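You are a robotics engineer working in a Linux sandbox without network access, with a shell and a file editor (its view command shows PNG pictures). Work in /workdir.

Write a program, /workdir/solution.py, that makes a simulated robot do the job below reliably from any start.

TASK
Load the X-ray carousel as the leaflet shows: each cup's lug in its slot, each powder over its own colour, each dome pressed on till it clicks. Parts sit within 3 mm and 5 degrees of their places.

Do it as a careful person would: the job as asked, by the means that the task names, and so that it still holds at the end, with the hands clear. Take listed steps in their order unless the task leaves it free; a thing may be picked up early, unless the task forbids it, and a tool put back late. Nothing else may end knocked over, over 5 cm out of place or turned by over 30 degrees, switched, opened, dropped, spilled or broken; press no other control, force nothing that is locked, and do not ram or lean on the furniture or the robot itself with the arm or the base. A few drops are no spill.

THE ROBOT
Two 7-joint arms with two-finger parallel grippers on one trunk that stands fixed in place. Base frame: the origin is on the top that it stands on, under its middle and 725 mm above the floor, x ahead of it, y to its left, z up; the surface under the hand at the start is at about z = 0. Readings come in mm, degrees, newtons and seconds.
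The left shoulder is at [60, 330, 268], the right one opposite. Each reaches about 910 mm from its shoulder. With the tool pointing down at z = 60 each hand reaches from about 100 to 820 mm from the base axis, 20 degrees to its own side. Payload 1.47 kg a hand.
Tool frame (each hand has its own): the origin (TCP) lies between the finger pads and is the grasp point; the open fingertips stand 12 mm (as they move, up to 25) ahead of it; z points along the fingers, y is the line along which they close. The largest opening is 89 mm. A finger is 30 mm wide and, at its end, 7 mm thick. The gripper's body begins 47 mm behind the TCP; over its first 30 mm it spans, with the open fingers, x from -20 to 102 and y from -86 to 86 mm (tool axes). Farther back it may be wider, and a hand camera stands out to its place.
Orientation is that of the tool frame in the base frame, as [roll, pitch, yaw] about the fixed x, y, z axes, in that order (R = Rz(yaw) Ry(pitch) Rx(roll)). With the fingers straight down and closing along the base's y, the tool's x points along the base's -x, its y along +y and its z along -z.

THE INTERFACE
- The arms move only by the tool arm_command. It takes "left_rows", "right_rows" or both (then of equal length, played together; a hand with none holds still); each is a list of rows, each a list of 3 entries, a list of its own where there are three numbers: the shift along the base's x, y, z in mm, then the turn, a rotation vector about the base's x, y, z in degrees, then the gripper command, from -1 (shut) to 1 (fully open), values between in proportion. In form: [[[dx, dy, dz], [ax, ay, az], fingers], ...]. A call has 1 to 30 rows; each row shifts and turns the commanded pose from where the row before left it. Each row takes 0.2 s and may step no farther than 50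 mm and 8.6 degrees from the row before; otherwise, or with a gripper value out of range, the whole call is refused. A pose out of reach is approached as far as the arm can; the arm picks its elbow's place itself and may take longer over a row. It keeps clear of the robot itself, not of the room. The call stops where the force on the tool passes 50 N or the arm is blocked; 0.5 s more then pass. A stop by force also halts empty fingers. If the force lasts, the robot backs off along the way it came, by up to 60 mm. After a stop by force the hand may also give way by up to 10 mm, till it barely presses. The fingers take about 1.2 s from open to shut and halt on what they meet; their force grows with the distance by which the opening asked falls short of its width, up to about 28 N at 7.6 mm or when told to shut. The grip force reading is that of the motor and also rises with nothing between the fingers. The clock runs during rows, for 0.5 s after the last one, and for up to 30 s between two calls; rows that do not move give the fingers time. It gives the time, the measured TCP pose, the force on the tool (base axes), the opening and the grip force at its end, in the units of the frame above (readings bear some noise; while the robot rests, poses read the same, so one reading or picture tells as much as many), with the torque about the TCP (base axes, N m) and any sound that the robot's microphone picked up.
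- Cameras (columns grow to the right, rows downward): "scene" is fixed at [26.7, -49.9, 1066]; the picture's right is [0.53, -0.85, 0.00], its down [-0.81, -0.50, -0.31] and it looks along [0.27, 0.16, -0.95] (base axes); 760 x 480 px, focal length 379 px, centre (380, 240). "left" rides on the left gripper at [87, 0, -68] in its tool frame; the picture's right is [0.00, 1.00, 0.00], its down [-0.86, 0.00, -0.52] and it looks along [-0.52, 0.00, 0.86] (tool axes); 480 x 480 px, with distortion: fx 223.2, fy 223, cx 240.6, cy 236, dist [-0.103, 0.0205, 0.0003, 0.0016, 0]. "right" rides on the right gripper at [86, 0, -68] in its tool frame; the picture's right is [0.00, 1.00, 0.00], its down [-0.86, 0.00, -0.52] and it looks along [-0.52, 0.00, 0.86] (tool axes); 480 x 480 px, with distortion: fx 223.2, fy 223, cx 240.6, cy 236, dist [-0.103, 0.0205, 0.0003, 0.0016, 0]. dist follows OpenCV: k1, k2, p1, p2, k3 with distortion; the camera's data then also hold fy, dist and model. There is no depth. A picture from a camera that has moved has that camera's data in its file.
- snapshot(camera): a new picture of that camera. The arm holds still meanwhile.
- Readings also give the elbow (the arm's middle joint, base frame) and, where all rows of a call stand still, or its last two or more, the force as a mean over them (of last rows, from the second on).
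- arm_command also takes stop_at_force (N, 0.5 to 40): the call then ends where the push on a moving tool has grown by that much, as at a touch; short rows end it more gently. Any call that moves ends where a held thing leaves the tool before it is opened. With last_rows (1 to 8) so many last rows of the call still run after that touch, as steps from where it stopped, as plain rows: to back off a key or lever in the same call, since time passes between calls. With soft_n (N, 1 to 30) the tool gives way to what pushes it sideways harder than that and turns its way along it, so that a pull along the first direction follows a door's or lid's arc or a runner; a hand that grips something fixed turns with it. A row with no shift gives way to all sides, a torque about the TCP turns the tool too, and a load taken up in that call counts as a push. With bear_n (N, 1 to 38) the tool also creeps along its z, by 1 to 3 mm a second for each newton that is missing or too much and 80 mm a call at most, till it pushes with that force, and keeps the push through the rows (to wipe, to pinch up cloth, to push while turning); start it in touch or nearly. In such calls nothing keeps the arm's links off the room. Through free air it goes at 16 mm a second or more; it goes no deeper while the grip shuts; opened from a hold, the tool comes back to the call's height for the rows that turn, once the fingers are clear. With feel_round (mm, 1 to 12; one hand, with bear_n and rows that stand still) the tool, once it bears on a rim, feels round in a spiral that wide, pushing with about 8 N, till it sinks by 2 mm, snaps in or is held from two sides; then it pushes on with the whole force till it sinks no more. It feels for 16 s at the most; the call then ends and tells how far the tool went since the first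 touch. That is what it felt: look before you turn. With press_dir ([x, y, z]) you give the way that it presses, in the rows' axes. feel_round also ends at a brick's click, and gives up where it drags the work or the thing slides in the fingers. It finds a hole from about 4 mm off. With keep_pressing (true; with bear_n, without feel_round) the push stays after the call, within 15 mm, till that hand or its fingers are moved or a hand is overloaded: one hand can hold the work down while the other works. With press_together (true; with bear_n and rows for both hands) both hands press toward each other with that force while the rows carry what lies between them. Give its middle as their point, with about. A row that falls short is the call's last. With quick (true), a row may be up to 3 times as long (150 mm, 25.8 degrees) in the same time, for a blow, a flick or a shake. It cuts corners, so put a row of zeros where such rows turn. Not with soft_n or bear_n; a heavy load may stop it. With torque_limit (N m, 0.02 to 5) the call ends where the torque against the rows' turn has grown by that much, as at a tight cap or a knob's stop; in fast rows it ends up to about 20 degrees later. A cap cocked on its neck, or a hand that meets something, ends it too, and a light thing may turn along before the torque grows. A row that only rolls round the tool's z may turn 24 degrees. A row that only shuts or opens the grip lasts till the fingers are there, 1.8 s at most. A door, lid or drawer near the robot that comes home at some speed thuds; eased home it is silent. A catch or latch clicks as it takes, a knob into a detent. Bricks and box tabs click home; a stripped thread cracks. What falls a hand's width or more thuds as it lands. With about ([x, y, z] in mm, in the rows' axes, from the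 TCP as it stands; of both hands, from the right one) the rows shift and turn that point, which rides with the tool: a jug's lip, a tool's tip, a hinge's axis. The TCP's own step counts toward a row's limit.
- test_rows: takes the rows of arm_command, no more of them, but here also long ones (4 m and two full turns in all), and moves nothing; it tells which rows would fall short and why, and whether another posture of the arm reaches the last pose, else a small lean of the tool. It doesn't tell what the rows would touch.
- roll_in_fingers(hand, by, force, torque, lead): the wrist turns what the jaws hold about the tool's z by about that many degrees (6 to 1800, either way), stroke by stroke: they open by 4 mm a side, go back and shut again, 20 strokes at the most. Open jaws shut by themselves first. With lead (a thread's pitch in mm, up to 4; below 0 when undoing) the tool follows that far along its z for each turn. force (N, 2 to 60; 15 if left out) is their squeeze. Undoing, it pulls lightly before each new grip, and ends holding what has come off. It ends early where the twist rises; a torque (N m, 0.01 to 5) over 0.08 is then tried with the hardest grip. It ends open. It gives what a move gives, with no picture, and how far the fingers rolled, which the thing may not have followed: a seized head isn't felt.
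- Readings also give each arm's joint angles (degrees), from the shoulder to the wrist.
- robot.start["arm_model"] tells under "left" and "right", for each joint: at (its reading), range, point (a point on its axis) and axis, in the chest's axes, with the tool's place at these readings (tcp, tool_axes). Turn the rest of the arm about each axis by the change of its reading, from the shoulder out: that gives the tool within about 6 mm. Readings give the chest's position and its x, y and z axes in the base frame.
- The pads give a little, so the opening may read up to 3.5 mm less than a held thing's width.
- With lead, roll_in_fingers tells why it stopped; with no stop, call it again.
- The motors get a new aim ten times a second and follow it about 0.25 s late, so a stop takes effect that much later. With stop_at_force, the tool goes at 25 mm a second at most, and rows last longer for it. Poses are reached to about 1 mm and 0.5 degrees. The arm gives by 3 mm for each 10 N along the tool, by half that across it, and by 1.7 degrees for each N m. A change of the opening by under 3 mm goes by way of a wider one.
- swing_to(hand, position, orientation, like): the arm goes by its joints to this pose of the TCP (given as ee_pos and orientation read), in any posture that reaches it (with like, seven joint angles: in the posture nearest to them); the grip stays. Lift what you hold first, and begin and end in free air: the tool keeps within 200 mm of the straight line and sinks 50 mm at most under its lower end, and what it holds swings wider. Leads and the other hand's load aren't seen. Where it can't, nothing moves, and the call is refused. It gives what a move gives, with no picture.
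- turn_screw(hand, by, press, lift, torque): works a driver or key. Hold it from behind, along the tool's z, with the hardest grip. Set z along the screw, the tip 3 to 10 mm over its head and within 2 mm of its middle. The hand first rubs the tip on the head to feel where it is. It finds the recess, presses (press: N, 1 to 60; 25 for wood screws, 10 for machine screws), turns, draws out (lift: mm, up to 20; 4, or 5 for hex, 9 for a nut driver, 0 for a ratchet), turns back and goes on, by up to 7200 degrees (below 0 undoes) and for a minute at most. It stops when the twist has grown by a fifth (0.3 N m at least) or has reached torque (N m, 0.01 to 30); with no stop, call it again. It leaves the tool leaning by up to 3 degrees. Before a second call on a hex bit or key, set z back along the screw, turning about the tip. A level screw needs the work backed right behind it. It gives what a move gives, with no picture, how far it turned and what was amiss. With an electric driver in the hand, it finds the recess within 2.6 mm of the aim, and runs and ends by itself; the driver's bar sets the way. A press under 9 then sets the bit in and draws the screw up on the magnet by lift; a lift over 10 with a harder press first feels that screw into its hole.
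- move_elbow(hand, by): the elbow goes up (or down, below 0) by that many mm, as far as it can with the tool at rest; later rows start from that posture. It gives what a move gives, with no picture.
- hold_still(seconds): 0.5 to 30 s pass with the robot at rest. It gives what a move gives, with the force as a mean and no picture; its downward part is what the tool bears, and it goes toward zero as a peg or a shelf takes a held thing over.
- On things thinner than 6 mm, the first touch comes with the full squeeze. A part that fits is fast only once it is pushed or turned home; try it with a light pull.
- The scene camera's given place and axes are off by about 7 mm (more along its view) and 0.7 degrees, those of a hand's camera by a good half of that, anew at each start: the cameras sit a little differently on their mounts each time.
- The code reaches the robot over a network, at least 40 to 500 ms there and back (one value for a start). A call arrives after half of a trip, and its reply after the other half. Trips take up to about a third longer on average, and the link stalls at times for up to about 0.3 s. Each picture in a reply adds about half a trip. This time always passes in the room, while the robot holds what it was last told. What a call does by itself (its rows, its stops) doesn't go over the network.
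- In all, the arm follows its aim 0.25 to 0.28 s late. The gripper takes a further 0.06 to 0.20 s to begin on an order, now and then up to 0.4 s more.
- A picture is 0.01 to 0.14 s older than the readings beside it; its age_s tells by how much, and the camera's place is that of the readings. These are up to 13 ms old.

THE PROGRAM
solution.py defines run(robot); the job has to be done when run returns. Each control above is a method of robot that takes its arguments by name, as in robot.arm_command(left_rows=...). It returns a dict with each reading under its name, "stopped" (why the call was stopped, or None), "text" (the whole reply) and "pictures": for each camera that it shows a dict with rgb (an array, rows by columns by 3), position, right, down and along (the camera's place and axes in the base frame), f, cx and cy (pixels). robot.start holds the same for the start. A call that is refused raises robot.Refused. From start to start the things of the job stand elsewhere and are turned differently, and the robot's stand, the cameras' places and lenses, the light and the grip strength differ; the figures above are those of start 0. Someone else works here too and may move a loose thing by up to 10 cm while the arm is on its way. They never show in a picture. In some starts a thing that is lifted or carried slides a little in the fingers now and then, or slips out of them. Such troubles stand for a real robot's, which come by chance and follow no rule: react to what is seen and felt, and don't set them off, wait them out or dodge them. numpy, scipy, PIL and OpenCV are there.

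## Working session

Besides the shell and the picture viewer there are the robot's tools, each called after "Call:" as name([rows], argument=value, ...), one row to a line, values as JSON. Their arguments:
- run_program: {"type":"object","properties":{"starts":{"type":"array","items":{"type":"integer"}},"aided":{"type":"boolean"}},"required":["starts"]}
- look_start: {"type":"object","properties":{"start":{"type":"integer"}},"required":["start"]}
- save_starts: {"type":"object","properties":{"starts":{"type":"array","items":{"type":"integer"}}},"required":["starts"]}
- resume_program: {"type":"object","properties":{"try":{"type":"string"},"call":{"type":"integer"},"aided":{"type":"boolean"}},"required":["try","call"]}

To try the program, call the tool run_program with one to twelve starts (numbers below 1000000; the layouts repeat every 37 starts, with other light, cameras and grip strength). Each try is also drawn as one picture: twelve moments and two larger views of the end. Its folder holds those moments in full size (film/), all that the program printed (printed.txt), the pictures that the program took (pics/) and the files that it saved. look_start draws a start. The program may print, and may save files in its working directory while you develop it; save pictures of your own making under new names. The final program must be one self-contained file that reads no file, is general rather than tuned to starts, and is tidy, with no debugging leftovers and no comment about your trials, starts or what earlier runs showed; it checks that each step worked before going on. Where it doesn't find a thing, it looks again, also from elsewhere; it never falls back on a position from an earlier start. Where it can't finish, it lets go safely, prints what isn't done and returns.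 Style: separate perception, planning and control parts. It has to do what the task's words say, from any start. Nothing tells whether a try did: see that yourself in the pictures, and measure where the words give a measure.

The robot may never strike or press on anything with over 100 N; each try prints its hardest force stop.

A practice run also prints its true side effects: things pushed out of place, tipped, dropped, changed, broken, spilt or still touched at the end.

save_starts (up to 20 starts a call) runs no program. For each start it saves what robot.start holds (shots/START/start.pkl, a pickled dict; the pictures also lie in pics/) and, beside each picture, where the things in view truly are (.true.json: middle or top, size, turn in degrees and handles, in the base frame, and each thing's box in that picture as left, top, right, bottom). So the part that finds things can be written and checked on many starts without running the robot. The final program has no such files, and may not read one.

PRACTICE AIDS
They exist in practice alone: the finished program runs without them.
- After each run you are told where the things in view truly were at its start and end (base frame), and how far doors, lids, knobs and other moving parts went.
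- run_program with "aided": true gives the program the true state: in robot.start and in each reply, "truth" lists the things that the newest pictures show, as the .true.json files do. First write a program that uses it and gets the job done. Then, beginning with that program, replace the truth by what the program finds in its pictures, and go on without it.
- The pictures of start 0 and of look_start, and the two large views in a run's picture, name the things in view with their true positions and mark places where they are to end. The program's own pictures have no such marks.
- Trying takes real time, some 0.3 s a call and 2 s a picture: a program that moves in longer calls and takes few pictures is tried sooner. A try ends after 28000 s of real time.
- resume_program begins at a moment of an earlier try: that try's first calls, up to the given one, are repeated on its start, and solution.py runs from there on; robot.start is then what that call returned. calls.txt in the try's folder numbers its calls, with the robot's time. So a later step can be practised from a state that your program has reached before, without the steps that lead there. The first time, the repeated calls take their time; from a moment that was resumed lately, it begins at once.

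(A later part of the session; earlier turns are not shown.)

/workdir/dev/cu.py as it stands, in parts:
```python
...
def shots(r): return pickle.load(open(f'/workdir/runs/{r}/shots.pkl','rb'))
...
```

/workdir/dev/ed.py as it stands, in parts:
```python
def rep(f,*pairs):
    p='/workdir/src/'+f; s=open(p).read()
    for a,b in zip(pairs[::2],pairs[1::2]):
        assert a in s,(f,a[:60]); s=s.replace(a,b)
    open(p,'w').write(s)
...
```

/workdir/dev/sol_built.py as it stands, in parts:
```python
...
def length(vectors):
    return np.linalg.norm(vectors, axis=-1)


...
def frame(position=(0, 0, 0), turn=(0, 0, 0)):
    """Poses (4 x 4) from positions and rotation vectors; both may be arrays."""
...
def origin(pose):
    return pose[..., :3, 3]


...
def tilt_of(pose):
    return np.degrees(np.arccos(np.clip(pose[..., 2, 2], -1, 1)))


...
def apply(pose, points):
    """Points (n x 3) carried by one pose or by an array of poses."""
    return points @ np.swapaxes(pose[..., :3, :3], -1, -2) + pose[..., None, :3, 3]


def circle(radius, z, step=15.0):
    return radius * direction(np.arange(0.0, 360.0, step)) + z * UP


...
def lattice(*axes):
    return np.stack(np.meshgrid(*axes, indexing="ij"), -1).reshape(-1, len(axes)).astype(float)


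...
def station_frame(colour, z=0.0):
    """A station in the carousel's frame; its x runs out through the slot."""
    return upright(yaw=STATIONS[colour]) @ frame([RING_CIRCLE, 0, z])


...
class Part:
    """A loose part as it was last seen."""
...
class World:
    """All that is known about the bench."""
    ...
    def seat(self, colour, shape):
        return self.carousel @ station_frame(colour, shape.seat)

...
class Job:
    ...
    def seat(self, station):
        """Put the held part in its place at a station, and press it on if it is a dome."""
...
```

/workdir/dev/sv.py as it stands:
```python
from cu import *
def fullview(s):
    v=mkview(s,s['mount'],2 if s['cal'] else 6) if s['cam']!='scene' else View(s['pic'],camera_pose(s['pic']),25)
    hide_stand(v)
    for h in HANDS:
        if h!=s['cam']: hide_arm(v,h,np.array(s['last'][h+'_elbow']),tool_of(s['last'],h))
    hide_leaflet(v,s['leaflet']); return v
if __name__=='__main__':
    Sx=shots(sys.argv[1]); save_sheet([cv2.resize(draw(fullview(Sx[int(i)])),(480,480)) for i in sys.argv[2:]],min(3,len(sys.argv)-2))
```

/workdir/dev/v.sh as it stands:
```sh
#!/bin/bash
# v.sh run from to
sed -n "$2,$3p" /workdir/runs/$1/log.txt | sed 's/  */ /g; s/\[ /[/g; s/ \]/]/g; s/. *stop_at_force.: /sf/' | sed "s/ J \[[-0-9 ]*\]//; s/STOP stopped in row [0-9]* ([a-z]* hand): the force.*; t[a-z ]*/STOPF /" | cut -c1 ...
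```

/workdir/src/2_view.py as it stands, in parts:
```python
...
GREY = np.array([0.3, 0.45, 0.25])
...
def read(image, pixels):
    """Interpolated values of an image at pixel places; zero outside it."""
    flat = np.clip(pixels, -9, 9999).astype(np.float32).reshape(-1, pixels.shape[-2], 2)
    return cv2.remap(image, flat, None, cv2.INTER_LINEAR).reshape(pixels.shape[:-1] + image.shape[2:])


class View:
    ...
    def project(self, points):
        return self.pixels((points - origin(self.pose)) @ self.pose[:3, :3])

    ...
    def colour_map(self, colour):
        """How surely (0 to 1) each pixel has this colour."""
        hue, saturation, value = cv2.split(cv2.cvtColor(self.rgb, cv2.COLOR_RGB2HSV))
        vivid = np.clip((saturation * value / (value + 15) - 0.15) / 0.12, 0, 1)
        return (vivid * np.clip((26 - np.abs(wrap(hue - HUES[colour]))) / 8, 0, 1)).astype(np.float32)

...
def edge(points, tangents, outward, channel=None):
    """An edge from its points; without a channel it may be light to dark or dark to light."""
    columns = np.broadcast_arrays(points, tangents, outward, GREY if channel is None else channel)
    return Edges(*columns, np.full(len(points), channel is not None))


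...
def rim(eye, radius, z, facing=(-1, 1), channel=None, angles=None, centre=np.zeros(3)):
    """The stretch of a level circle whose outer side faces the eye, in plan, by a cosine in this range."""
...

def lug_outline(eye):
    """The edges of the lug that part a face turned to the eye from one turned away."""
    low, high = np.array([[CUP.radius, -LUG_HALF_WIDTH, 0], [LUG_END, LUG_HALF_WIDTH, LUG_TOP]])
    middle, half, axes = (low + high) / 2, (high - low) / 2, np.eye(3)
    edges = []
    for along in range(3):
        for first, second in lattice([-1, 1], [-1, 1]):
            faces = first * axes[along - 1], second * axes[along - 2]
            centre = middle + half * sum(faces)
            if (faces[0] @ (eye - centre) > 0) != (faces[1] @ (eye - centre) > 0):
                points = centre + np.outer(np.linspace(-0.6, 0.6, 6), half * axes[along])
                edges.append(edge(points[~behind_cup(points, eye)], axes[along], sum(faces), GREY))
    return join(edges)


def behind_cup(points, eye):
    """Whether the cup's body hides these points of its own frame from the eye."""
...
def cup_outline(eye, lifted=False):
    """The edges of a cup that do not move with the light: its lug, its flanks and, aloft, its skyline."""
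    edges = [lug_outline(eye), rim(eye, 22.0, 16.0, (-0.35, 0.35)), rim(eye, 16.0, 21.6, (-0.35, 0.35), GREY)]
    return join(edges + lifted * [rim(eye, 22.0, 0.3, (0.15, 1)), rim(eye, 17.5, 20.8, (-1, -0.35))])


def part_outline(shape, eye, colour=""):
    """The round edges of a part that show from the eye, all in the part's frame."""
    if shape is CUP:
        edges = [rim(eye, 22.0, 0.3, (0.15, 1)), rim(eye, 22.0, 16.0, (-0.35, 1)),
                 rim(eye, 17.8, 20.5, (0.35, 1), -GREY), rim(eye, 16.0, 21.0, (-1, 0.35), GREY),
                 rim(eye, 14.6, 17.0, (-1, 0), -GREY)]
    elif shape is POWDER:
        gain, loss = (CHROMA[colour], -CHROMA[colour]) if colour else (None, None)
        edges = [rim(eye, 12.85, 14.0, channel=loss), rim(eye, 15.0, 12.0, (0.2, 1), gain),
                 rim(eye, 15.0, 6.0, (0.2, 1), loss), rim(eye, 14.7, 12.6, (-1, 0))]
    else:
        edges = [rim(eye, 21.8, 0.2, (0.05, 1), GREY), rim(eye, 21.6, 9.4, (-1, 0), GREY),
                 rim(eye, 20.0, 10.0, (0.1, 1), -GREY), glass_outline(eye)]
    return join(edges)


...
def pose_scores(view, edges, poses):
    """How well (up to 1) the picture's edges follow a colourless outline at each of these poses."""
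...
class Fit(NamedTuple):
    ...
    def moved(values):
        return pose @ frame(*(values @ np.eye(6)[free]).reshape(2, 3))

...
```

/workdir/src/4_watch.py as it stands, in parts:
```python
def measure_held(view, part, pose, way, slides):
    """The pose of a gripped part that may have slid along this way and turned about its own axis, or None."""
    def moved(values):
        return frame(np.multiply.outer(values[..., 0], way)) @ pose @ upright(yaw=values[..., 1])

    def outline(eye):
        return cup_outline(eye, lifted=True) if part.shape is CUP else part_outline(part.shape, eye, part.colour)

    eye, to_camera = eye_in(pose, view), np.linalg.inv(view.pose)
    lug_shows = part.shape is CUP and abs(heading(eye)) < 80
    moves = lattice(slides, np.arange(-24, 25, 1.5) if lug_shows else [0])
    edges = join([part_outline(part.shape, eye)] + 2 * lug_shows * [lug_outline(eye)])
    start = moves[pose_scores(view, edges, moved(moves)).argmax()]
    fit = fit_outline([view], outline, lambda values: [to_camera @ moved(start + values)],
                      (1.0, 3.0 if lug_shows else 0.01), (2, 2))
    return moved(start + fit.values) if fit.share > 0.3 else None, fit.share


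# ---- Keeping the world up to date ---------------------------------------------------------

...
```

View /workdir/m.png

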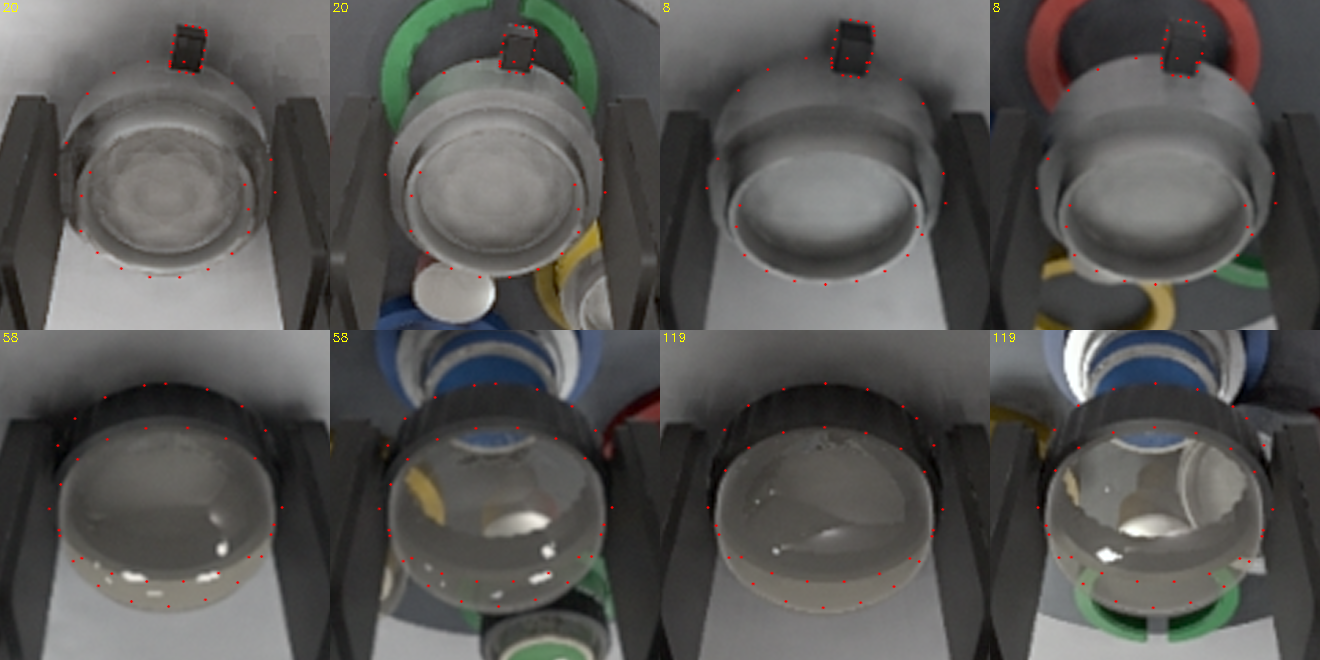

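```bash
cd /workdir/dev && cat > x.py <<'E'
from ed import *
rep('2_view.py','rim(eye, 12.85, 14.0, channel=loss), rim(eye, 15.0, 12.0,','rim(eye, 12.85, 13.4, channel=loss), rim(eye, 15.0, 11.4,',
'rim(eye, 15.0, 6.0, (0.2, 1), loss), rim(eye, 14.7, 12.6, (-1, 0))','rim(eye, 15.0, 5.4, (0.2, 1), loss), rim(eye, 14.6, 12.2, (-1, 0))',
'''def lug_outline(eye):
    """The edges of the lug that part a face turned to the eye from one turned away."""''','''def lug_outline(eye, lifted=False):
    """The lug's skyline; aloft, where the ground may be as black, only so much as has the cup behind it."""''',
'''                edges.append(edge(points[~behind_cup(points, eye)], axes[along], sum(faces), GREY))''',
'''                backed = length((points + (points - eye) * points[:, 2:] / eye[2])[:, :2]) < CUP.radius
                keep = ~behind_cup(points, eye) & (backed | (not lifted))
                edges.append(edge(points[keep], axes[along], sum(faces), GREY))''',
'edges = [lug_outline(eye), rim(eye, 22.0, 16.0','edges = [lug_outline(eye, lifted), rim(eye, 22.0, 16.0')
rep('4_watch.py','2 * lug_shows * [lug_outline(eye)]','2 * lug_shows * [lug_outline(eye, lifted=True)]',
'moves[pose_scores(view, edges, moved(moves)).argmax()]','moves[(pose_scores(view, edges, moved(moves)) - np.abs(moves) @ [0.005, 0.002]).argmax()]')
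E
python3 x.py; python3 h3.py 011_start13 012_start3 012_start40 012_start5 012_start20 | tail -3
cat > x.py <<'E'
from ed import *
rep('4_watch.py',' else None, fit.share',' else None','# ---- Keeping the world','''# ---- Parts that lie on other things ------------------------------------------------------

# The height of each thing's top against the distance from its axis.
PROFILES = {"cup": ([0, 15.9, 16, 18, 18.1, 22], [17, 17, 22, 22, 16, 16]),
            "powder": ([0, 15], [14, 14]),
            "dome": ([0, 8, 14, 18, 20, 22], [24.6, 23.4, 20.4, 16.4, 10, 10]),
            "ring": ([0, RING_INNER - 0.1, RING_INNER, RING_OUTER], [0, 0, RING_TOP, RING_TOP]),
            "plate": ([0, KNOB_RADIUS, KNOB_RADIUS + 0.1, PLATE_RADIUS], [KNOB_TOP, KNOB_TOP, PLATE_TOP, PLATE_TOP])}


def relief(world, points):
    """How high the known things stand at these points of the bench."""
    things = [("plate", world.carousel), *((part.shape.name, part.pose) for part in world.parts if part.standing)]
    for station, count in world.loaded.items():
        things += [("ring", world.carousel @ station_frame(station)),
                   *((shape.name, world.seat(station, shape)) for shape in STACK[:count])]
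    heights = np.zeros(len(points), np.float32)
    for name, pose in things:
        top = origin(pose)[2] + np.interp(length((points - origin(pose))[:, :2]), *PROFILES[name], right=-99)
        np.maximum(heights, top, out=heights)
    return heights


def lying_poses(world, shape, centre, reach):
    """For each mm of a square, the pose in which a part would lie on whatever is under it."""
    rim_size, size = int(shape.radius), 2 * reach + 1
    span = np.arange(-reach - rim_size, reach + rim_size + 1)
    ground = relief(world, centre + lattice(span, span, [0])).reshape(len(span), len(span))
    sole = [circle(shape.radius - 0.4, 0, 7.5)] + [circle(shape.radius * share, 0, 30.0) for share in (0.4, 0.75)]
    sole = (np.vstack(sole) if shape is not DOME else np.vstack([sole[0], circle(19, 0)])).round().astype(int)
    turns = lattice(*[np.arange(-36, 37, 3)] * 2, [0])
    turns = turns[length(turns) <= 36]
    lowest, best = np.full((size, size), np.inf), np.zeros((size, size), int)
    for index, normal in enumerate(frame(turn=turns)[:, :3, 2]):
        drops = (sole @ normal / normal[2]).astype(np.float32)
        heights = np.max([ground[i:i + size, j:j + size] + drop for (i, j, _), drop in zip(sole + rim_size, drops)], 0)
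        best[heights < lowest] = index
        lowest = np.minimum(lowest, heights)
    places = centre * [1, 1, 0] + lattice(*[span[rim_size:-rim_size]] * 2, [0]) + lowest.reshape(-1, 1) * UP
    return frame(places, turns[best.ravel()])[lowest.ravel() > 1]


def find_lying(views, world, part, centre, reach):
    """The pose near centre in which the views best show this part lying on something, and how well."""
    def scores(poses):
        total = 0
        for view in views:
            eye = origin(view.pose) - origin(poses).mean(0)
            total = total + pose_scores(view, part_outline(part.shape, eye), poses)
            if part.colour:
                tops = view.project(apply(poses, np.vstack([circle(radius, 14, 45.0) for radius in (4, 10)])))
                total = total + 0.5 * (read(view.colour_map(part.colour), tops).mean(1) - 0.6)
        return total / len(views)

    poses = lying_poses(world, part.shape, centre, reach)
    _, patches = np.unique((origin(poses) - centre + 20)[:, :2] // 40, axis=0, return_inverse=True)
    found = []
    for patch in np.unique(patches):
        some = poses[patches.ravel() == patch]
        found.append(max(zip(scores(some), some), key=lambda pair: pair[0]))
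    best = (0.0, None)
    for score, pose in sorted(found, key=lambda pair: -pair[0])[:3]:
        for step in (1.0, 1.0, 0.5):
            moves = lattice(*[[-step, 0, step]] * 5, [0])
            some = pose @ frame(moves[:, :3], 2 * moves[:, 3:])
            score, pose = max(zip(scores(some) - 0.002 * length(moves), some), key=lambda pair: pair[0])
        best = max(best, (score, pose), key=lambda pair: pair[0])
    return best[1], best[0]


# ---- Keeping the world''')
E
python3 x.py; cat > h5.py <<'E'
from sv import *
SH={s.name:s for s in STACK}
for r in sys.argv[1:]:
  Sx=shots(r); o=''
  for i,s in enumerate(Sx):
    if s['tag'][-2:]==['seat','look']:
        p=Sx[i-1]; sh=SH[p['held'][0]]; part=Part(sh,None,p['held'][1]); st=[k for k in STATIONS if s['loaded'][k]!=p['loaded'][k]][0]
        v=fullview(s); w=World(s['leaflet'],s['carousel'],loaded=p['loaded']); seat=w.seat(st,sh)
        t0=time.time(); P,sc=find_lying([v],w,part,origin(seat),12); t1=time.time()-t0
        w.loaded=s['loaded']; t0=time.time(); Q,sq=find_lying([v],w,part,origin(w.carousel),108)
        print(sh.name,(origin(P)-origin(seat)).round(1),f'tilt {tilt_of(P):.0f} sc {sc:.2f} | false {sq:.2f}',origin(np.linalg.inv(w.carousel)@Q).round(),f'{t1:.1f} {time.time()-t0:.1f}')
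E
python3 h5.py 012_start5 012_start20
```

```text
cup 37 [ 0.04  0.18 -0.   -0.86  0.84  0.    0.12  0.14 -0.93  0.83] [0.52 0.35 0.36 0.67 0.11 0.54 0.31 0.51 0.52 0.05] [0.54 0.75]
powder 18 [ 0.29  0.07  0.    0.    0.98  0.02 -0.01 -0.03  0.    0.96] [0.43 0.26 0.28 0.   0.04 0.53 0.28 0.51 0.   0.04] [0.87 0.83]
dome 18 [ 0.34 -0.17 -0.2   0.    0.8   0.34  0.04  0.12  0.    0.7 ] [0.73 0.32 0.61 0.   0.11 0.76 0.36 1.05 0.   0.08] [0.44 0.47]
cup [1. 1. 1.] tilt 3 sc 0.82 | false 0.43 [-1.  1. 40.] 0.2 2.6
cup [ 1.   0.  -0.5] tilt 2 sc 0.72 | false 0.39 [-1.  4. 37.] 0.2 2.7
cup [-7. -1.  5.] tilt 4 sc 0.28 | false 0.39 [-35. -32.  22.] 0.2 2.7
cup [-0. -1. -2.] tilt 1 sc 0.66 | false 0.54 [-31.  31.  30.] 0.2 3.3
powder [-0.4 -1.  -1.6] tilt 3 sc 1.08 | false 0.89 [46.  6. 40.] 0.2 2.8
powder [ 0.  -0.  -1.5] tilt 5 sc 1.04 | false 0.92 [-3. 61. 44.] 0.2 3.1
powder [ 0.   0.5 -0.5] tilt 3 sc 1.04 | false 0.90 [  2. -44.  40.] 0.2 2.4
powder [-2.6  2.   0.7] tilt 10 sc 0.85 | false 0.87 [-50.   8.  43.] 0.2 2.3
dome [-1. -0.  1.] tilt 5 sc 0.62 | false 0.59 [50.  4. 33.] 0.2 2.4
dome [0. 0. 1.] tilt 1 sc 0.45 | false 0.38 [ 9. 53. 35.] 0.2 2.0
dome [0. 0. 1.] tilt 1 sc 0.59 | false 0.49 [ 3. 51. 30.] 0.2 2.5
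dome [0.  0.  1.5] tilt 3 sc 0.39 | false 0.36 [  2. -34.  42.] 0.2 2.1
cup [ 0.  1. -1.] tilt 0 sc 0.76 | false 0.45 [-3. -5. 37.] 0.2 2.5
cup [-0.5 -0.   0.5] tilt 2 sc 0.74 | false 0.50 [-11. -52.  16.] 0.2 2.3
cup [1.  1.  1.5] tilt 2 sc 0.85 | false 0.47 [-46.  12.  30.] 0.2 2.5
cup [-0.  -1.5  1. ] tilt 4 sc 0.78 | false 0.46 [ 5. 25. 37.] 0.2 2.3
powder [ 0.9 -1.4  0.6] tilt 6 sc 1.05 | false 0.99 [57. -7. 43.] 0.2 2.7
powder [-0.  -0.1  2.5] tilt 3 sc 0.93 | false 0.92 [-47.  -8.  44.] 0.2 2.3
powder [-1. -1.  0.] tilt 5 sc 1.04 | false 0.99 [ 7. 49. 42.] 0.1 2.4
powder [ 0.5  1.  -0. ] tilt 3 sc 1.04 | false 0.59 [ 12. -46.  43.] 0.1 2.0
dome [ 0.  -1.   0.5] tilt 4 sc 0.46 | false 0.45 [53.  7. 32.] 0.1 2.2
dome [-1.   0.  -1.5] tilt 4 sc 0.69 | false 0.55 [51.  2. 30.] 0.1 2.2
dome [-1.  1.  0.] tilt 3 sc 0.49 | false 0.33 [-34.  -0.  42.] 0.1 2.2
dome [0. 0. 1.] tilt 2 sc 0.44 | false 0.51 [-42.  -1.  38.] 0.1 2.0
```

```bash
cd /workdir && grep -h "^insert" runs/012_start5/log.txt | head -9 | cut -c1-80; grep -h "HEARD" runs/012_start5/log.txt runs/012_start20/log.txt runs/012_start40/log.txt | sed 's/  */ /g; s/J \[[-0-9 ]*\]//; s/STOP.*HEARD/STOP HEARD/; s/HELD.*//' | cut -c1-170; dev/v.sh 012_start40 899 906 160; grep -h -B5 "is not where it was seen" runs/012_start5/log.txt | grep reach_for | cut -c1-230
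```

```text
insert blue () {'feel': False} carousel [346.  186.3   0. ] yaw -97.1 tilt 0.0
insert red () {'feel': False} carousel [346.  186.1   0. ] yaw -97.2 tilt 0.0
insert red () {'feel': False} carousel [346.2 186.4   0. ] yaw -97.1 tilt 0.0
insert green () {'feel': False} carousel [346.1 186.2   0. ] yaw -97.0 tilt 0.0
insert green () {'feel': False} carousel [345.7 186.2   0. ] yaw -97.0 tilt 0.0
insert green () {'feel': True} carousel [345.9 186.3   0. ] yaw -97.1 tilt 0.0
insert yellow () {'feel': False} carousel [336.1 184.7   0. ] yaw -97.7 tilt 0.0
insert yellow () {'feel': False} carousel [336.2 185.1   0. ] yaw -97.7 tilt 0.0
insert yellow () {'feel': True} carousel [336.1 185.    0. ] yaw -97.7 tilt 0.0
 #276 t387.3 arm_c l n8 {'stop_at_force': 3} [343. 236.9 54.6] [179.8 0.4 -57.8] F [ 0.9 0. -1.3] gap 43.8  STOP HEARD snap 
 #296 t413.8 arm_c l n8 {'stop_at_force': 3} [329.6 132. 53.7] [179.8 0.2 -58. ] F [ 1.1 -0.1 -0.5] gap 43.6  STOP HEARD snap 
 #316 t441.5 arm_c l n8 {'stop_at_force': 3} [283.5 191. 53.1] [-179.9 -0.1 -37.6] F [ 1. -0.1 -1. ] gap 43.2  STOP HEARD snap 
 #339 t473.1 arm_c l n8 {'stop_at_force': 3} [389.6 178.4 54.1] [179.8 -0.3 -17.7] F [-0.5 0.2 -0.6] gap 43.5  STOP HEARD snap 
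 #281 t462.4 arm_c l n8 {'stop_at_force': 3} [214.7 93.7 53.4] [179.6 0. 7. ] F [-0.5 0.6 0.1] gap 43.6  STOP HEARD snap 
 #319 t524.6 arm_c l n5 {'bear_n': 8} [140.1 89.4 53.9] [179.7 -0.4 -22.7] F [-0.9 3.8 9.7] gap 43.2  HEARD snap 
 #342 t562.0 arm_c l n9 {'stop_at_force': 3} [218.2 18. 54.1] [-179.9 0.1 -42.4] F [ 0.6 -1. -0.5] gap 43.7  STOP HEARD snap 
 #378 t617.1 arm_c l n8 {'stop_at_force': 3} [141.9 15.5 55.9] [-179.9 -6.1 -2.9] F [ 0.7 -0.7 -0.8] gap 43.4  STOP HEARD snap 
 #708 t860.6 arm_c r n5 {'bear_n': 16} [280.4 -66. 51.6] [-179.7 -11.6 43.4] F [-4.1 -5.5 14.6] gap 43.7  HEARD snap 
 #766 t931.4 arm_c r n8 {'stop_at_force': 3} [207.3 -63.2 53.9] [-179.9 0.3 94.7] F [-0.1 -0.1 -0.7] gap 43.4  STOP HEARD snap 
 #704 t854.2 arm_c r n7 {sf6} [279.2 -67.2 61.9] [-179.9 -12. 43.8] F [-0.3 0.8 0.5] gap 43.7 HELD d[-1.3 -0.5 1.1] yaw 179 tilt 12
 #705 t855.2 arm_c r n2 [279.4 -66.4 60.3] [180. -11.7 43.6] F [-0.3 -1.2 3.3] gap 43.7 HELD d[-0.6 -0.1 1.7] yaw 180 tilt 8
touch_down off [0.2 -0.1 8.3]
 #706 t857.3 arm_c r n8 {sf3} [280. -66. 55.2] [180. -11.8 43.6] F [-0.6 -0.9 1.] gap 43.7 STOPF HELD d[0.3 -0.3 0.7] yaw -178 tilt 6
 touch_down -> off [0.8 0.3 3.2]
 #707 t859.0 arm_c r n5 {'bear_n': 8} [280.1 -66.1 53.9] [-179.6 -11.6 43.5] F [-2.4 -3.4 7.5] gap 43.7 HELD d[0.4 -0.4 0.4] yaw -178 tilt 4
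 #708 t860.6 arm_c r n5 {'bear_n': 16} [280.4 -66. 51.6] [-179.7 -11.6 43.4] F [-4.1 -5.5 14.6] gap 43.7 HEARD snap HELD d[-1.2 -0.5 -0.2] yaw -176 tilt 0
 insert -> True
reach_for =========== left cup [ 337.5 -122.8    0. ] yaw -43.1 tilt 0.0 real 195 | d[365,634]e4s9 d[338,446]e6s9 d[454,-7]e14s9 d[266,-164]e18s8 yp[376,-157]e6s7 bp[284,-3]e2s8 rp[374,24]e1s9 c[105,476]e4s5L gp[145,-102]e7s4 c[19
SETBACK in reach_for a cup is not where it was seen
reach_for =========== left cup [193.8 -86.5   0. ] yaw -175.0 tilt 0.0 real 204 | d[365,634]e4s9 d[338,446]e6s9 d[455,-5]e2s9 d[266,-160]e1s9 yp[378,-158]e1s9 bp[287,-5]e2s8 rp[374,24]e1s9 c[105,476]e4s5L gp[148,-103]e3s8 c[194,-8
SETBACK in reach_for a cup is not where it was seen
```

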